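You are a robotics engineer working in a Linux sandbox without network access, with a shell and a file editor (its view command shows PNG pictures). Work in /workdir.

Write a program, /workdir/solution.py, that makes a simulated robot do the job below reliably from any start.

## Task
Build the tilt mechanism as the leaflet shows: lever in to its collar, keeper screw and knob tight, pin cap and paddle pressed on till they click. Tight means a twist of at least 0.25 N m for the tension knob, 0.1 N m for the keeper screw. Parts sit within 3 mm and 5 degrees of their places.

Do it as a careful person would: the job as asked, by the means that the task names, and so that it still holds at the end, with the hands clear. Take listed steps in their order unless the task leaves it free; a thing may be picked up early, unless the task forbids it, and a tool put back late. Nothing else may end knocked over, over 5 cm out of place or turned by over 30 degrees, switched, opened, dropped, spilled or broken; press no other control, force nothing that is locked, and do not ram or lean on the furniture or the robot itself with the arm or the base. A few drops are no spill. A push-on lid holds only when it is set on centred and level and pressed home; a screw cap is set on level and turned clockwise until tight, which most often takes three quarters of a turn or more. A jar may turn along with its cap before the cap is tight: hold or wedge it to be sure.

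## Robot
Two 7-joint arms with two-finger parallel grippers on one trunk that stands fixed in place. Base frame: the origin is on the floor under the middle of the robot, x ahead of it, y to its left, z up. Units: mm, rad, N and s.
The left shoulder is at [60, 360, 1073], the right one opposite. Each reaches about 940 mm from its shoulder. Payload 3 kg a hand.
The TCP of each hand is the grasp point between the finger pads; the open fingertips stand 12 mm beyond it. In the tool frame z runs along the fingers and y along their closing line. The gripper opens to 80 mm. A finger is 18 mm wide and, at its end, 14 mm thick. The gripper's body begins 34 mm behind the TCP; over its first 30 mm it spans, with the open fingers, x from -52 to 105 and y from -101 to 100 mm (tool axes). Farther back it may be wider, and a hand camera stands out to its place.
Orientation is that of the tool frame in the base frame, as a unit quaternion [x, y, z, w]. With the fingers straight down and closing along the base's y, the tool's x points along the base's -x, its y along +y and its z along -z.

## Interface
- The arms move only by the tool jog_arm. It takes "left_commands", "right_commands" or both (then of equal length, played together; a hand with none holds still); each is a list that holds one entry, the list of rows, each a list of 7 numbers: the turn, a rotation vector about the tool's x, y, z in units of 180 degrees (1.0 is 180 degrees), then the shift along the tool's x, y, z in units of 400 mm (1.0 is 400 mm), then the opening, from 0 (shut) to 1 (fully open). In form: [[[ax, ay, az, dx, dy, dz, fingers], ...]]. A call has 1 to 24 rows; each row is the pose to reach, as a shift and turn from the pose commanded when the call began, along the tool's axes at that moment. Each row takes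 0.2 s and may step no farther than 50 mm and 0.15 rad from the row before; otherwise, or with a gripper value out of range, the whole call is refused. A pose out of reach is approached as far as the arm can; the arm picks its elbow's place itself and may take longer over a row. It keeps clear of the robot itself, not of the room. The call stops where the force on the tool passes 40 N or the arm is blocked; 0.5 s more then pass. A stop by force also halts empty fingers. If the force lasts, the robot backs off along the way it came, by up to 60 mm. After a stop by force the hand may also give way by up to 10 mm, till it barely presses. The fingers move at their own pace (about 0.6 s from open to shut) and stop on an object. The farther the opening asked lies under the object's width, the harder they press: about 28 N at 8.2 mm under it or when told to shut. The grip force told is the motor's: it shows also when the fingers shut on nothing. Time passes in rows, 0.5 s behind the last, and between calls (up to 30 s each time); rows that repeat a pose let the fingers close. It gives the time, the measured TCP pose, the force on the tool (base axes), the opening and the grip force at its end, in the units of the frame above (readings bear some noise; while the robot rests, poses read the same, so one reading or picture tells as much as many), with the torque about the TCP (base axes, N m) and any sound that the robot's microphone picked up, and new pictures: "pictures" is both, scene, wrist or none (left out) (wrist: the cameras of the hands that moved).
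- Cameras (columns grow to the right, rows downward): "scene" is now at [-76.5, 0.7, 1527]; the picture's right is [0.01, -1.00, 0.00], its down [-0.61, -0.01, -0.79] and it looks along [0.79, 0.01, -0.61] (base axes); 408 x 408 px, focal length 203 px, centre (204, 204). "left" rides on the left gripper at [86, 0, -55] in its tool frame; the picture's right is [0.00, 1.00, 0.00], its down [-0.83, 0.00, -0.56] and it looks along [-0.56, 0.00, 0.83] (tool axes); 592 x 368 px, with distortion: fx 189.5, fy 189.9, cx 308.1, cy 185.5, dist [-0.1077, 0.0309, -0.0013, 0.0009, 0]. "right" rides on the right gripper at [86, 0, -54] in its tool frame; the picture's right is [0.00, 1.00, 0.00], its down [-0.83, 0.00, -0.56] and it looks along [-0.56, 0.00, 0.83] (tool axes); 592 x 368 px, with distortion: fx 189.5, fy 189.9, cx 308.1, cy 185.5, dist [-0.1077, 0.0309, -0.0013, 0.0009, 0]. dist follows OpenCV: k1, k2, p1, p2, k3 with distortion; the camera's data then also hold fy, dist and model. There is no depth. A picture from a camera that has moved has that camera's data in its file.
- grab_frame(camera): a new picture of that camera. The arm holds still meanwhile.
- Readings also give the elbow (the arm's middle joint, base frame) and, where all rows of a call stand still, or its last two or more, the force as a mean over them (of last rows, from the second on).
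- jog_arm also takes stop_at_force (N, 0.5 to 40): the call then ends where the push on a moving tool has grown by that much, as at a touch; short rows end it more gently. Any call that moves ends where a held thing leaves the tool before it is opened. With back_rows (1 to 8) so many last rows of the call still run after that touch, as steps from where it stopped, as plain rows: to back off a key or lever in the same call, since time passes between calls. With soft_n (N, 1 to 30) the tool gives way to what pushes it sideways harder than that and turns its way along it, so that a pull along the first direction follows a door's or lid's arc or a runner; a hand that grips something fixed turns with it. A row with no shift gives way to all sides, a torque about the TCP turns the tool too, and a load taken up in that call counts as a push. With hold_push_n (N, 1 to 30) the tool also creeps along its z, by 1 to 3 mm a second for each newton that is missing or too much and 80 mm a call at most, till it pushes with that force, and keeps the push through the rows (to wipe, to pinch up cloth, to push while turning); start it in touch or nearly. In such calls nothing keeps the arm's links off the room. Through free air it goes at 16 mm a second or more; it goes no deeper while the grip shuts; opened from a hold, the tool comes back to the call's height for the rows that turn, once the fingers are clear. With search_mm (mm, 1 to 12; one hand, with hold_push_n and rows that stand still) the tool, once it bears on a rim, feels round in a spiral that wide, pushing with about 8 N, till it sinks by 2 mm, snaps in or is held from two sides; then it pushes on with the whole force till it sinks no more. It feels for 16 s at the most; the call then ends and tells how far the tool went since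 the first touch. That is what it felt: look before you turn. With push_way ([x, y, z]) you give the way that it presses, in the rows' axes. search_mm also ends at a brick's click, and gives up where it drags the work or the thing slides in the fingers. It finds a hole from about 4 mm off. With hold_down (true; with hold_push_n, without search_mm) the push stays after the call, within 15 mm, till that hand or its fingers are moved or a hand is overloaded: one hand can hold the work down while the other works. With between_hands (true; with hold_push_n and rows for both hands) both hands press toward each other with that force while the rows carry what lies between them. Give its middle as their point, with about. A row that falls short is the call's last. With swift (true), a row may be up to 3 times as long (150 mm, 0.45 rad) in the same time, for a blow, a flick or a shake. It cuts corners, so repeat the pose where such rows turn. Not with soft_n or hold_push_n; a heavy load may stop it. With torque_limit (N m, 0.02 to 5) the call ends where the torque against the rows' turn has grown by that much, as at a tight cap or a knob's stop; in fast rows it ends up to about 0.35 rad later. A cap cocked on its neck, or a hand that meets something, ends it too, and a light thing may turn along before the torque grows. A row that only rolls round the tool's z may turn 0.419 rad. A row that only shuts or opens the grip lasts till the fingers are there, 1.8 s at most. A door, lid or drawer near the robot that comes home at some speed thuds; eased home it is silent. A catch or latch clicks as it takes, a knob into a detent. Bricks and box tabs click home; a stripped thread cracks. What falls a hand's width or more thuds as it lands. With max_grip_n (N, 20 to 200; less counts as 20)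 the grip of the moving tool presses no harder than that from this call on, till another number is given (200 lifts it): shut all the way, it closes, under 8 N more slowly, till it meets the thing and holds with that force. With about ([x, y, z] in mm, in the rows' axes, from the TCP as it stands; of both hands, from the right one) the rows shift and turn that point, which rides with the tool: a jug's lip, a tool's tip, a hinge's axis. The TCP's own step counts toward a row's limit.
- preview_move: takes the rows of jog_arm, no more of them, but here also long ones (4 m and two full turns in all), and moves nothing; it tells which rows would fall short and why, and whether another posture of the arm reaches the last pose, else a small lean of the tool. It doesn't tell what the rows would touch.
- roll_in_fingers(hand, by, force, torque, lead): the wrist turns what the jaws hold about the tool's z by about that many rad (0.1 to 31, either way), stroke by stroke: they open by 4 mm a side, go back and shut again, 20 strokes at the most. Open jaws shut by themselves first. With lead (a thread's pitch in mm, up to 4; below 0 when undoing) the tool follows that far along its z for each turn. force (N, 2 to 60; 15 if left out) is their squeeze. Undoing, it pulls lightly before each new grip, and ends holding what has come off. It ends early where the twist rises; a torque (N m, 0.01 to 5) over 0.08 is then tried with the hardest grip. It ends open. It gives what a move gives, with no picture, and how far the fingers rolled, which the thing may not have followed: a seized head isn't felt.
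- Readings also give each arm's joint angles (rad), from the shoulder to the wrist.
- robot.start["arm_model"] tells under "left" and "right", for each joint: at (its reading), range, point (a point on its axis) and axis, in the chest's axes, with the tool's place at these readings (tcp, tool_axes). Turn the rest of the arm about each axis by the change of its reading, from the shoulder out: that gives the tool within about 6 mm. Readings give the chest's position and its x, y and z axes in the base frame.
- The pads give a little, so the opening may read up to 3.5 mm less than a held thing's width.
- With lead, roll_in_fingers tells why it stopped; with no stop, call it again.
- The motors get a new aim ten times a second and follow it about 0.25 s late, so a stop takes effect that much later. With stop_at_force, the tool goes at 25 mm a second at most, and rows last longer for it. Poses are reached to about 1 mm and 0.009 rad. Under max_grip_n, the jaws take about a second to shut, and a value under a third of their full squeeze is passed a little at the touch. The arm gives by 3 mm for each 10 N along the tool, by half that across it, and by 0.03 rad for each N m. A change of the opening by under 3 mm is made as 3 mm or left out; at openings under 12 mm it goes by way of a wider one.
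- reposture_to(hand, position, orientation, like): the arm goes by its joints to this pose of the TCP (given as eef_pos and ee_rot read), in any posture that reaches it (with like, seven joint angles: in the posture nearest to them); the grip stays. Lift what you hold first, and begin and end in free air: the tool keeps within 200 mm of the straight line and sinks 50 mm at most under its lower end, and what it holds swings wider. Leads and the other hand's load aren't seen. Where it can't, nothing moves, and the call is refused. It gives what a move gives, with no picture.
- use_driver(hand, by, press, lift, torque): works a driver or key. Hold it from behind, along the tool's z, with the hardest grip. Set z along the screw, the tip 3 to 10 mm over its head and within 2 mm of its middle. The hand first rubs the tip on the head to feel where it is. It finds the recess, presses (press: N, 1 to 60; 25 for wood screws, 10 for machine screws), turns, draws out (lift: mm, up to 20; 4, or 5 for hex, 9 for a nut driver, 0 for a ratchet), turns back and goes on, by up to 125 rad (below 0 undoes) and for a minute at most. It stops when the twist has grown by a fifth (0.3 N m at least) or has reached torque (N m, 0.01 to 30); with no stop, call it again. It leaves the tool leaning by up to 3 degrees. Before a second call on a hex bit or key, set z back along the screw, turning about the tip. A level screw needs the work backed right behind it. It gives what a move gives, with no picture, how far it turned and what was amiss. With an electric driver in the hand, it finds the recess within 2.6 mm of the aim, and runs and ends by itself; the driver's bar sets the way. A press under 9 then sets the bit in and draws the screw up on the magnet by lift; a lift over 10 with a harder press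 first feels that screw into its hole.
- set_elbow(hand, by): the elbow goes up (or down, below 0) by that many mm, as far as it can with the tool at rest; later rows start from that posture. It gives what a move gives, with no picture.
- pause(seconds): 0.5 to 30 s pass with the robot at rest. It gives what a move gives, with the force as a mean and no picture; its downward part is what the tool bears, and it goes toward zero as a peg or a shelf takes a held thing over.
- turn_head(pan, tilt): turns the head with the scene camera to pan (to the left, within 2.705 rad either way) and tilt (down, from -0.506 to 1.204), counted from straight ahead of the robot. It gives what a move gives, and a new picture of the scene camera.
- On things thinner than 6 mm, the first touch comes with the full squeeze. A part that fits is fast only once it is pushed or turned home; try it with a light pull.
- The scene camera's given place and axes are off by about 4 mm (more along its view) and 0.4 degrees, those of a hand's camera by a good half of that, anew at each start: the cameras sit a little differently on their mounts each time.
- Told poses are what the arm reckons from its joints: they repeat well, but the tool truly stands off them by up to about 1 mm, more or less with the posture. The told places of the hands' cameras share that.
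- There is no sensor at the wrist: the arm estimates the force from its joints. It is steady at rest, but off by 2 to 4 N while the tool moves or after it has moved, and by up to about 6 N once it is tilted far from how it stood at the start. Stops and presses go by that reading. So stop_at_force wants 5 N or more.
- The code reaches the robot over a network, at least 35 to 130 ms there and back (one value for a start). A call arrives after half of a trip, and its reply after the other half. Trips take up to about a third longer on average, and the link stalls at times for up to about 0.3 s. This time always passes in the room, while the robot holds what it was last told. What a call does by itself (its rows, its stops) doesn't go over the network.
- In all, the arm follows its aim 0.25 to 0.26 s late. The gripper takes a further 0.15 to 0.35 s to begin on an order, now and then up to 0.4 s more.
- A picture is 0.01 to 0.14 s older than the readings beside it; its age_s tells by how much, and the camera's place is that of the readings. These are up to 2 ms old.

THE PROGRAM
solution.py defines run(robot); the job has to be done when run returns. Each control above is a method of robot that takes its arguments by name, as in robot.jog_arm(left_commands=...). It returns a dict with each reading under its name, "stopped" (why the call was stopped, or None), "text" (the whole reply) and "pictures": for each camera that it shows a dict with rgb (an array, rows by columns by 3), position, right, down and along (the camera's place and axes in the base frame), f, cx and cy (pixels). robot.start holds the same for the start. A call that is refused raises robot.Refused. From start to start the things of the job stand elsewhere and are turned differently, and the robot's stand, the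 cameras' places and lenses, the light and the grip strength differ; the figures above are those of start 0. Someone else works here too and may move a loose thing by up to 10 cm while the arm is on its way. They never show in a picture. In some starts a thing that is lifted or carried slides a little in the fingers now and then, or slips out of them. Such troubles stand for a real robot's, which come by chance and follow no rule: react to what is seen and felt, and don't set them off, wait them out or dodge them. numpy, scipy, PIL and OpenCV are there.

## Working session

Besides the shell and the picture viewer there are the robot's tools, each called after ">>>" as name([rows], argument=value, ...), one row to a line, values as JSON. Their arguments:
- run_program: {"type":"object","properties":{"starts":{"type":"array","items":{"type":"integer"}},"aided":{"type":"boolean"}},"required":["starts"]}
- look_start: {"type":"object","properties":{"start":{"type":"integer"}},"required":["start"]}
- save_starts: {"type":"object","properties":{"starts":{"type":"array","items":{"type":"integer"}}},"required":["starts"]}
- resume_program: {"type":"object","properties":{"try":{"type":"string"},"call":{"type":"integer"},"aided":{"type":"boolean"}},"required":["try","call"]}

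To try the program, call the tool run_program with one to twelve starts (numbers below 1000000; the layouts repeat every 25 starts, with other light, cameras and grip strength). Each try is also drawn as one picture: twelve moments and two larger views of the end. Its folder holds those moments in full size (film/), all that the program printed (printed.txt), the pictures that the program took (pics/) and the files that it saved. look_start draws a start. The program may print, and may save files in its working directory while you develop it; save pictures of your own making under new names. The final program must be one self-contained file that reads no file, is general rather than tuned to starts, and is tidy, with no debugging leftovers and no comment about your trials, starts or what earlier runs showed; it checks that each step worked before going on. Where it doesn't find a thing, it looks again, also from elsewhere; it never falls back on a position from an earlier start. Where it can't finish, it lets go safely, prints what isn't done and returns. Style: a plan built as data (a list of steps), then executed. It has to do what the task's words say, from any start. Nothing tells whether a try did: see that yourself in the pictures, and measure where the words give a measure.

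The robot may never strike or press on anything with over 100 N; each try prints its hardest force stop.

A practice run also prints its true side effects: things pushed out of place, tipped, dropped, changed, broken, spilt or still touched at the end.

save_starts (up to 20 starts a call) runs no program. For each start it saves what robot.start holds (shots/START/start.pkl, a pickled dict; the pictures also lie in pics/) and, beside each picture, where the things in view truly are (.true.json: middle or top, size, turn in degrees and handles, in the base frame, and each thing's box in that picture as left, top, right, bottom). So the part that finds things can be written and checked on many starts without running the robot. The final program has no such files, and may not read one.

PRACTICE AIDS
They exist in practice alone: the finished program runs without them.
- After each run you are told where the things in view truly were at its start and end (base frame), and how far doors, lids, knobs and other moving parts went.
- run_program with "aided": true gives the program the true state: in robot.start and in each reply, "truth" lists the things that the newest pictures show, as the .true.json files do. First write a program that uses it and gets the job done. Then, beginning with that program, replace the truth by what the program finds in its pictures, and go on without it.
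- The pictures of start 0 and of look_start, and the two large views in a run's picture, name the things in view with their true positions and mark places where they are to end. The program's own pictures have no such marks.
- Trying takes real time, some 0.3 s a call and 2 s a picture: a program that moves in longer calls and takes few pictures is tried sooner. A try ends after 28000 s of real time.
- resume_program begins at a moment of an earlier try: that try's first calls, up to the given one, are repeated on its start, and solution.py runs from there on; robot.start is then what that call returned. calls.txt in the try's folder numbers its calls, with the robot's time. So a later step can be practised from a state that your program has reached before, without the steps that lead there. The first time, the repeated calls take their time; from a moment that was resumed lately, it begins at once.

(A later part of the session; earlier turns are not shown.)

View /workdir/tmp/m153.png

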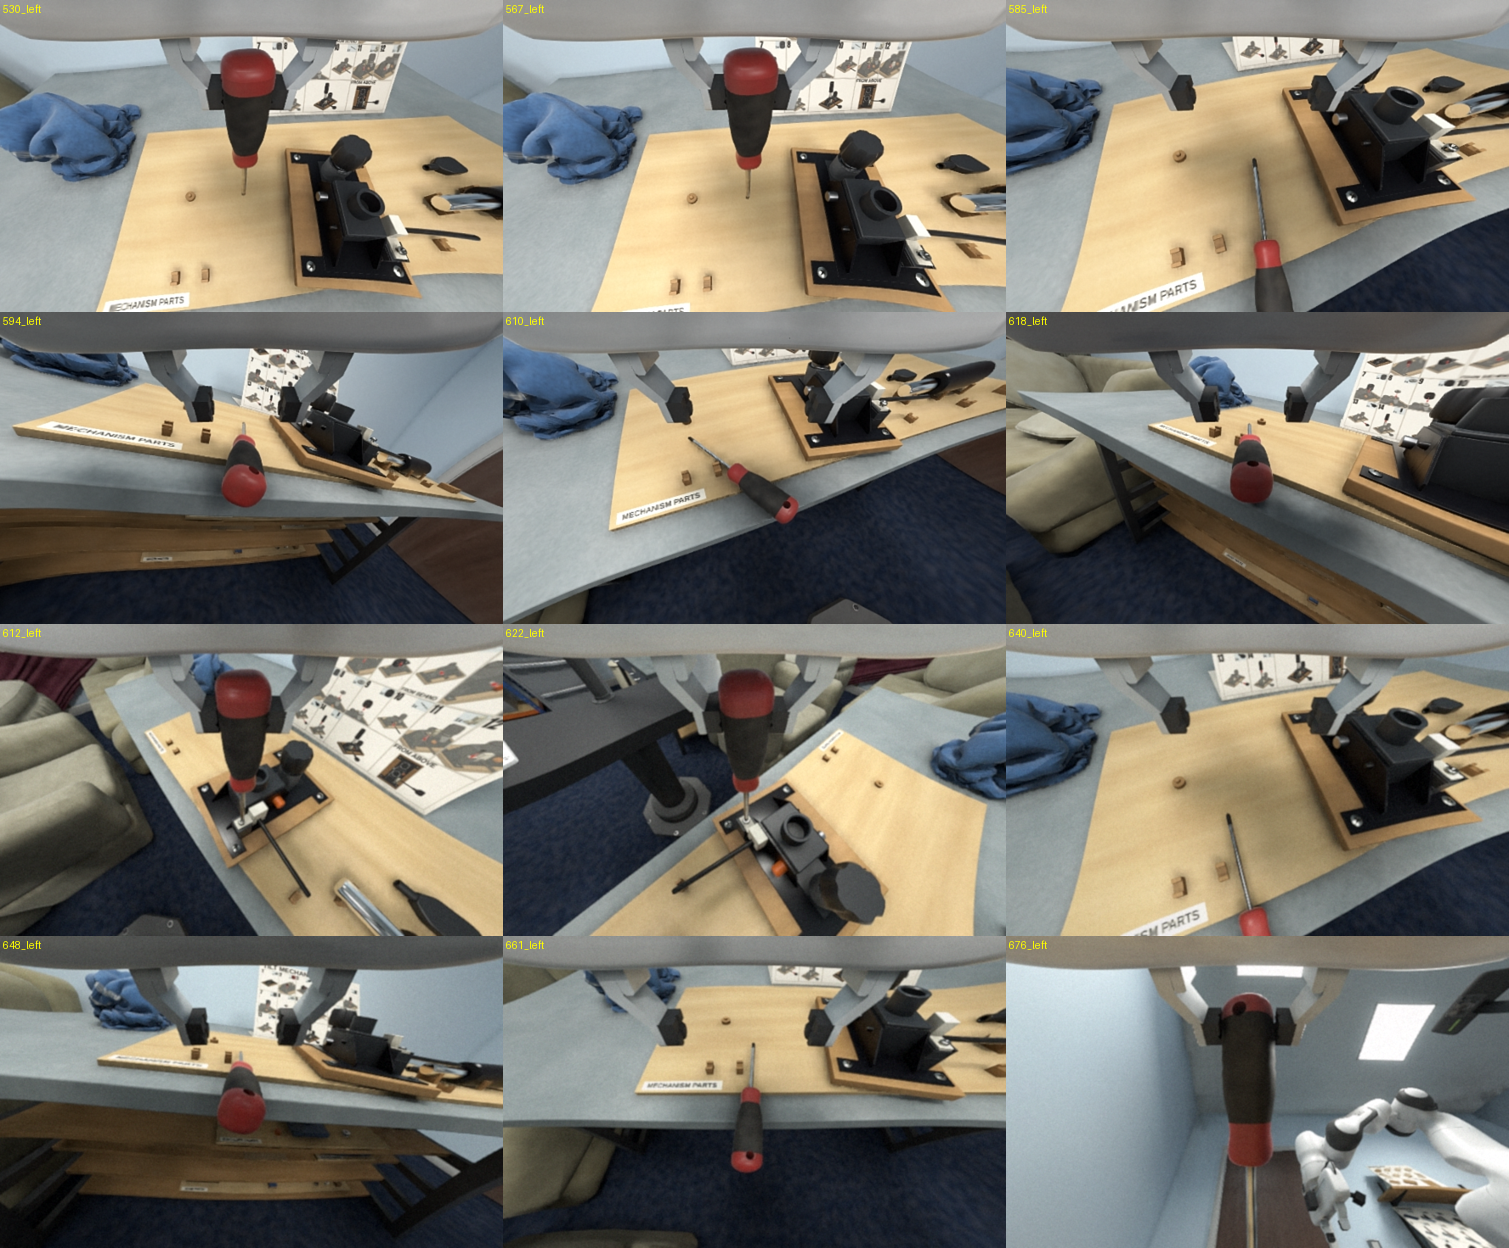

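```bash
cd /workdir && grep -l "" runs/0[3-6]*/log.txt | wc -l; for f in runs/0[3-6]*/log.txt; do grep -H "left the tool" $f | grep -E "driv|stroke|true_up|sight_tip|reseat|hand_over" | sed -E 's/runs\///; s/\/log.txt//; s/ q \[[^]]*\]//; s/STOP:.*measured one//; s/ F \[[^]]*\]//' | cut -c1-210; done | head -50
```

```text
154
030_start1: 516 1313.6 l jog_ {left: 24, saf: 5} p [719.5, 347.7, 935.3] z [-0.02, -0.03, -1.0] op 0.0  ['heard: thud'] drive_screw>take_driver>sight_tip>feel
032_start13: 453 1053.2 r jog_ {right: 5} p [836.2, -204.9, 794.8] z [-0.0, 0.36, -0.93] op 0.0   drive_screw>take_driver>pick_driver>pick>pick
048_start38: 423  985.5 r jog_ {right: 5} p [836.7, -204.6, 794.7] z [0.0, 0.36, -0.93] op 0.0   drive_screw>take_driver>pick_driver>fetch>pick>pick
048_start39: 570 1536.5 l jog_ {left: 24} p [693.4, 399.8, 801.0] z [0.11, -0.44, -0.89] op 0.0   drive_screw>take_driver>pick_driver>hand_over>travel>follow
048_start39: 570 1536.5 TROUBLE the left hand did not get through: stopped in row 1 (left hand): the held thing left the tool; the commanded pose is now the measured one drive_screw>take_driver>pick_driver>hand
051_start52: 452 1053.1 l jog_ {left: 15} p [697.8, 247.5, 1069.0] z [-0.01, 0.0, -1.0] op 0.0  ['heard: thud'] lab>drive_screw>approach>travel>follow
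051_start52: 452 1053.1 TROUBLE the left hand did not get through: stopped in row 9 (left hand): the held thing left the tool; the commanded pose is now the measured one lab>drive_screw>approach>travel>follow
052_start40: 551 1350.0 l jog_ {left: 22, hold_push_n: 10, torque_limit: 0.3} p [623.9, 33.0, 984.0] z [-0.01, -0.0, -1.0] M -0.21 op 0.0   lab>drive_screw>turn_down>stroke>stroke
058_start50: 627 1448.7 l jog_ {left: 15} p [719.8, 229.3, 987.8] z [-0.0, -0.0, -1.0] op 0.0  ['heard: thud'] drive_screw>take_driver>true_up>approach>travel>follow
058_start50: 627 1448.7 TROUBLE the left hand did not get through: stopped in row 14 (left hand): the held thing left the tool; the commanded pose is now the measured one drive_screw>take_driver>true_up>approac
058_start50: 672 1534.2 l jog_ {left: 5} p [739.9, 246.8, 795.2] z [0.45, -0.09, -0.89] op 4.7   drive_screw>take_driver>pick_driver>fetch>pick>pick
058_start55: 569 1331.6 r jog_ {right: 4, saf: np.float64(12.756986055721558)} p [839.1, -213.7, 791.6] z [0.13, 0.36, -0.92] op 0.0   return_driver>set_down>approach>travel>follow
058_start55: 569 1331.6 TROUBLE the right hand did not get through: stopped in row 4 (right hand): the held thing left the tool; the commanded pose is now the measured one return_driver>set_down>approach>travel
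059_start79: 686 1545.0 l jog_ {left: 6} p [698.6, 320.1, 994.3] z [0.0, -0.0, -1.0] op 0.0   drive_screw>take_driver>true_up>lay_driver>travel>follow
059_start79: 686 1545.0 TROUBLE the left hand did not get through: stopped in row 6 (left hand): the held thing left the tool; the commanded pose is now the measured one drive_screw>take_driver>true_up>lay_driv
060_start83: 460 1094.5 r jog_ {right: 10} p [786.3, -77.3, 861.5] z [0.09, 0.52, -0.85] op 0.0   drive_screw>take_driver>hand_over>travel>follow
060_start83: 460 1094.5 TROUBLE the right hand did not get through: stopped in row 4 (right hand): the held thing left the tool; the commanded pose is now the measured one drive_screw>take_driver>hand_over>trav
```

```bash
cd /workdir && for r in 060_start88 064_start131; do n=$(grep -n "does not sit straight" runs/$r/log.txt | head -1 | cut -d: -f1); echo == $r; head -$n runs/$r/log.txt | grep -E "TIP|STROKE|DROP" | tail -8 | cut -c1-130; sed -n "$((n-14)),$((n+3))p" runs/$r/log.txt | grep -v "FIT\|LOOK" | sed -E 's/ q \[[^]]*\]//; s/drive_screw>//; s/take_driver>//' | cut -c1-230; done; echo; grep -h "TIP" runs/05[8-9]*/log.txt runs/06*/log.txt | awk '{print $NF, $(NF-2)}' | tr -d ']' | awk '{printf "%s@%s ", $2,$1}' | fold -w 200 | head -30
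```

```text
== 060_start88
 430  995.1   TIP [-2.0, 0.8, 186.4] op 28.5
 441 1016.9   TIP [4.0, -0.5, 176.7] op 29.0
 452 1047.8   STROKE height 3.4 False stray [0.6, -0.3] screw [625.0, 22.0, 810.0] -23.0 op 29.0
 461 1072.7   STROKE height 2.6 False stray [0.4, -0.3] screw [625.0, 22.0, 809.0] 61.0 op 29.0
 470 1097.3   STROKE height 1.9 False stray [0.3, -0.3] screw [625.0, 22.0, 808.0] 154.0 op 29.0
 479 1122.0   STROKE height 1.2 False stray [0.4, -0.2] screw [625.0, 22.0, 807.0] -122.0 op 29.0
 488 1146.7   STROKE height 0.4 False stray [0.4, -0.1] screw [625.0, 22.0, 807.0] -34.0 op 29.0
 497 1170.6   STROKE height 4.3 False stray [-0.4, -0.2] screw [625.0, 22.0, 806.0] 55.0 op 28.6
 491 1152.7 l jog_ {left: 12, saf: 5} p [624.8, 22.7, 993.0] z [0.02, 0.02, -1.0] F [0.7, 2.0, 0.8] op 28.6 STOP:stopped in row 7 (left hand): the force on the tool changed by as much as was asked; the commanded pose now lies on t
 492 1153.9 l jog_ {left: 3, hold_push_n: 10} p [625.0, 22.5, 992.9] z [0.02, 0.02, -1.0] F [-0.1, 2.7, 9.7] M -0.10 op 28.6   turn_down>stroke>stroke
 493 1159.0 l jog_ {left: 23, hold_push_n: 10, torque_limit: 0.3} p [625.0, 21.1, 992.6] z [0.02, -0.02, -1.0] F [-0.5, 3.1, 8.9] M -0.09 op 28.6   turn_down>stroke>stroke
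 494 1164.2 l jog_ {left: 23, hold_push_n: 10, torque_limit: 0.3} p [624.5, 21.6, 992.3] z [-0.02, -0.02, -1.0] F [-0.9, 2.2, 9.7] M -0.15 op 28.6   turn_down>stroke>stroke
 495 1169.2 l jog_ {left: 22, hold_push_n: 10, torque_limit: 0.3} p [624.8, 22.4, 992.2] z [-0.02, 0.01, -1.0] F [-2.2, 2.3, 9.0] M -0.06 op 28.6   turn_down>stroke>stroke
 497 1170.6 l jog_ {left: 4} p [624.8, 21.9, 1001.8] z [-0.02, 0.02, -1.0] F [0.8, 1.8, -1.7] op 28.6   turn_down>stroke>stroke>rise
 497 1170.6   STROKE height 4.3 False stray [-0.4, -0.2] screw [625.0, 22.0, 806.0] 55.0 op 28.6
 498 1175.0 l jog_ {left: 10, saf: np.float64(12.821345656376076)} p [657.7, 88.7, 1015.1] z [-0.0, 0.01, -1.0] F [-0.2, 0.8, -2.5] op 28.6   true_up>approach>travel>follow
 499 1180.2 l jog_ {left: 23} p [729.0, 230.6, 950.2] z [0.03, -0.0, -1.0] F [0.0, 1.7, 0.4] op 21.0   true_up>approach>travel>follow
 500 1181.4 l jog_ {left: 24, saf: 5} p [729.1, 230.4, 950.3] z [0.03, -0.0, -1.0] F [0.3, 2.6, 0.0] op 19.4 STOP:stopped in row 3 (left hand): the force on the tool changed by as much as was asked; the commanded pose now lies on 
 501 1183.0 l jog_ {left: 5} p [728.4, 230.8, 995.5] z [0.03, -0.0, -1.0] F [1.0, -0.1, -3.1] op 19.4   true_up>sight_tip
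 501 1183.0 TROUBLE the screwdriver does not sit straight in the left hand take_driver
 501 1183.0 PRINT   trouble: the screwdriver does not sit straight in the left hand
 501 1183.0 PRINT tighten the keeper screw
 501 1183.0 ==== STEP -1 resume cpu 59
== 064_start131
 588 1387.0   DROPPED screwdriver [818.1, -114.0, 846.5]
 588 1387.0 TROUBLE DROP screwdriver drive_screw>take_driver>pick_driver>fetch>pick
 588 1387.0 PRINT   trouble: DROP screwdriver
 643 1500.6   TIP [1.8, 5.5, 180.6] op 29.0
 651 1512.8   TIP [2.0, 5.2, 180.5] op 29.0
 659 1524.7   TIP [2.2, 5.2, 180.5] op 29.0
 670 1555.1   STROKE height 9.0 False stray [0.6, -0.4] screw [622.0, 67.0, 810.0] 20.0 op 29.0
 676 1569.8   TIP [4.8, 1.5, 183.2] op 29.0
 674 1568.0 l jog_ {left: 24, saf: 5} p [718.4, 279.9, 932.2] z [0.0, -0.03, -1.0] F [1.8, 1.1, 2.7] op 29.0 STOP:stopped in row 14 (left hand): the force on the tool changed by as much as was asked; the commanded pose now lies on
 675 1569.8 l jog_ {left: 5} p [718.0, 280.0, 977.3] z [0.0, -0.03, -1.0] F [2.6, 1.0, -0.6] op 29.0   true_up>true_up>sight_tip
 676 1569.8   TIP [4.8, 1.5, 183.2] op 29.0
 677 1571.4 l jog_ {left: 4} p [718.8, 280.0, 942.1] z [0.01, -0.03, -1.0] F [2.4, 1.0, 0.6] op 29.0   true_up>true_up>reseat
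 678 1573.7 l jog_ {left: 13, saf: 5} p [718.7, 280.0, 932.0] z [0.0, -0.03, -1.0] F [2.9, 1.5, 1.7] op 29.0 STOP:stopped in row 8 (left hand): the force on the tool changed by as much as was asked; the commanded pose now lies on 
 679 1575.2 l jog_ {left: 4} p [714.6, 281.3, 932.1] z [0.01, -0.03, -1.0] F [3.6, 0.1, 4.8] op 29.0   true_up>true_up>reseat
 680 1579.0 l jog_ {left: 16, hold_push_n: 20, max_grip_n: 20} p [716.1, 281.8, 930.6] z [0.02, -0.03, -1.0] F [3.9, 1.3, 17.8] M 0.04 op 29.0   true_up>true_up>reseat
 681 1582.8 l jog_ {left: 16, hold_push_n: 20, max_grip_n: 20} p [715.9, 282.3, 928.8] z [0.02, -0.03, -1.0] F [2.9, 0.3, 19.5] M -0.02 op 29.0   true_up>true_up>reseat
 682 1586.7 l jog_ {left: 16, hold_push_n: 20, max_grip_n: 20} p [715.6, 281.5, 927.5] z [0.03, -0.03, -1.0] F [4.3, 1.8, 17.3] M -0.02 op 29.1   true_up>true_up>reseat
 683 1587.9 l jog_ {left: 3, max_grip_n: 200} p [715.6, 281.5, 927.5] z [0.02, -0.03, -1.0] F [4.1, 1.5, 17.4] op 29.1   true_up>true_up>reseat
 684 1589.5 l jog_ {left: 5} p [712.9, 282.0, 934.1] z [0.0, -0.03, -1.0] F [1.6, 1.6, -0.3] op 29.1   true_up>true_up>reseat>rise
 685 1591.4 l jog_ {left: 24, saf: 5} p [713.2, 282.1, 927.5] z [0.0, -0.03, -1.0] F [2.1, 0.6, 1.7] op 29.1 STOP:stopped in row 6 (left hand): the force on the tool changed by as much as was asked; the commanded pose now lies on 
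 686 1593.9 l jog_ {left: 5} p [712.7, 281.9, 972.0] z [0.0, -0.03, -1.0] F [0.8, 0.4, -0.1] op 19.4   true_up>true_up>sight_tip
 686 1593.9 TROUBLE the screwdriver does not sit straight in the left hand take_driver
 686 1593.9 PRINT   trouble: the screwdriver does not sit straight in the left hand
 686 1593.9 PRINT tighten the keeper screw
 686 1593.9 ==== STEP -1 resume cpu 154

178.2@29.0 181.8@28.9 175.8@29.0 176.0@29.0 179.1@28.9 179.3@29.0 181.4@29.0 180.3@28.9 180.0@29.0 180.2@28.7 178.2@28.9 180.6@28.9 181.0@29.0 182.9@28.9 176.9@29.0 185.8@28.9 177.1@29.0 178.4@29.1 18
0.0@29.1 181.9@29.1 180.4@28.8 178.4@29.0 179.5@29.0 181.3@28.9 176.8@29.2 176.7@29.2 176.7@29.2 179.9@28.6 179.5@28.8 180.4@28.8 179.8@29.0 179.7@29.0 179.6@28.8 179.9@28.8 179.7@28.8 180.7@31.5 185.
1@31.5 177.2@31.5 180.0@31.5 179.7@28.9 180.1@28.8 182.2@28.8 180.2@28.8 180.2@28.6 186.4@28.5 176.7@29.0 180.6@31.4 180.5@31.4 180.9@31.4 179.0@28.8 183.4@28.6 177.3@28.8 181.8@28.8 180.0@28.8 184.7@
28.8 177.1@28.8 181.0@28.8 179.5@28.9 180.6@28.7 185.9@28.4 178.5@29.0 185.3@28.7 177.6@29.0 178.3@28.9 182.1@28.7 177.5@29.0 180.7@29.1 182.7@28.9 177.3@29.1 179.6@28.9 179.5@28.9 184.1@28.9 175.7@28
.9 179.5@28.9 180.1@29.1 181.8@28.9 181.1@28.7 187.5@28.4 178.0@28.9 181.8@29.0 180.8@28.9 181.3@28.9 180.6@29.0 180.5@29.0 180.5@29.0 183.2@29.0 178.1@32.0 178.1@31.8 177.8@31.7 184.5@31.5 177.5@31.7
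 182.2@29.0 181.3@28.8 179.7@29.0 188.5@29.0 178.2@29.0 182.3@28.8 183.8@28.8 178.6@29.0 178.4@29.0 181.4@28.8 181.3@28.8 181.4@28.8 180.0@28.9 179.9@28.9 180.1@28.9 178.0@29.1 178.1@29.0 178.0@29.0 1
81.9@28.8 185.1@28.8 177.7@29.2 
```

```bash
cd /workdir && for f in runs/05[89]*/printed.txt runs/06*/printed.txt; do c=$(grep "did not get hold" $f | sed 's/.*hold of the //' | sort | uniq -c | tr '\n' ' ' | tr -s ' '); [ -n "$c" ] && echo "$(dirname $f | cut -c6-) $c | $(tail -1 $f | cut -c1-12)"; done; cat dev/drop.py; cat dev/res.py; sed -n 140,170p dev/logx.py
```

```text
058_start61  3 lever  | 18 Not done:
059_start67  3 sleeve  | 18 Not done:
059_start80  1 knob 2 spring  | 18 The tilt 
059_start82  4 keeper  | 18 Not done:
061_start100  1 stop  | Not done: se
061_start102  5 spring  | Not done: se
061_start103  1 knob  | The tilt mec
061_start117  1 screw  | The tilt mec
063_start107  1 stop  | 18 The tilt 
063_start112  1 stop  | 18 The tilt 
063_start20  4 screw  | 18 The tilt 
064_start125  6 screwdriver  | 18 Not done:
064_start128  1 pin  | 18 Not done:
065_start151  3 pin  | Not done: pu
065_start153  1 screwdriver  | The tilt mec
065_start156  1 screwdriver  | The tilt mec


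# ================================================================ DEV: deliberate drops to practise recovery
class _X: rng=None; done=set(); P=0.55; SEED=11
_pick3=pick
def _chance(B,key,p):
    if _X.rng is None: _X.rng=np.random.default_rng(int(abs(B.board[1,3])*1000)+_X.SEED)
    first=key not in _X.done; _X.done.add(key)
    return first and _X.rng.random()<p
def _drop(B,h,high):
    r=_X.rng; name=h.held
    if high:
        top=shift(0,0,max(r.uniform(845,900)-h.aim[2,3],0))@h.aim
        h.feel(top,force=12,step=5)
        d=turn(Z,r.uniform(0,360))[:3,0]; d[0]*=.4
        tilted=about(top,top[:3,3],turn(turn(Z,r.uniform(0,360))[:3,0],r.uniform(0,30)))
        if B.room(h,tilted,B.cloud(h))>12: h.line(tilted)
        end=shift(60*d)@h.aim
        if B.room(h,end,B.cloud(h))<12: end=h.aim
    else: end=h.aim
    rows=[blend(h.aim,end,s) for s in (.25,.5,.75,1)]
    h.rows(rows,[min(h.grip.width+25,80)]*4); h.rows([h.aim]*3); h.fingers(h.grip.squeeze); h.lost=True
    _log('  DROPPED',name,_r(h.pose[:3,3]))
    raise Trouble('DROP '+name)
def pick(B,m):
    _pick3(B,m)
    if m.name!='plate' and _chance(B,m.name,_X.P): _drop(B,m.hand,True)
_true3=true_up
def true_up(B,h):
    ok=_true3(B,h)
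    if _chance(B,'left driver',.5):
        if _X.rng.random()<.5: _drop(B,h,False)
        lay_driver(B,h); raise Trouble('DROP laid')
    return ok
"""res.py RUN CALL [RUN CALL ...]: prepares tmp/cfg.json to resume from the pictures taken at these calls"""
import sys,pickle,json
cfg=[]
for run,call in zip(sys.argv[1::2],map(int,sys.argv[2::2])):
    s=pickle.load(open(f'/workdir/runs/{run}/shots/{call:04d}.pkl','rb'))['state']
    pickle.dump(s,open(f'/workdir/tmp/st_{run}_{call}.pkl','wb'))
    cfg.append({'state':f'/workdir/tmp/st_{run}_{call}.pkl','start':f'/workdir/runs/{run}/start.pkl','at':[h['pose'][:3,3].tolist() for h in s['hands']]})
    print(run,'step',s['step'],'calls',s['calls'])
json.dump({'choices':cfg},open('/workdir/tmp/cfg.json','w'))
    global print
    real=print
    if 'choices' in _CFG:
        r=robot.start; pic=next(iter(r['pictures'].values()))
        _CFG.update(min(_CFG['choices'],key=lambda c:min(norm(np.array(a)-(r.get(h+'_eef_pos') or [0,0,0])) for a,h in zip(c['at'],('left','right'))) if 'left_eef_pos' not in r else norm(np.array(c['at'][0])-r['left_eef_pos'])+norm(np.array(c['at'][1])-r['right_eef_pos'])))
    def print(*a):
        _log('PRINT',*a)
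        if not any(str(a[0])==p[0] for p in PLAN): real(str(_D.step),*a)
    if 'state' in _CFG:
        k=pickle.load(open(_CFG['state'],'rb'))['step']
        PLAN[:k]=[('skip',lambda b:None)]*k
    try: _run(robot)
    except SystemExit: real('until')
    except Exception:
        _log('CRASH',traceback.format_exc()); real('CRASH',traceback.format_exc()[-400:])
    _log('END cpu %.0f'%time.process_time())
```

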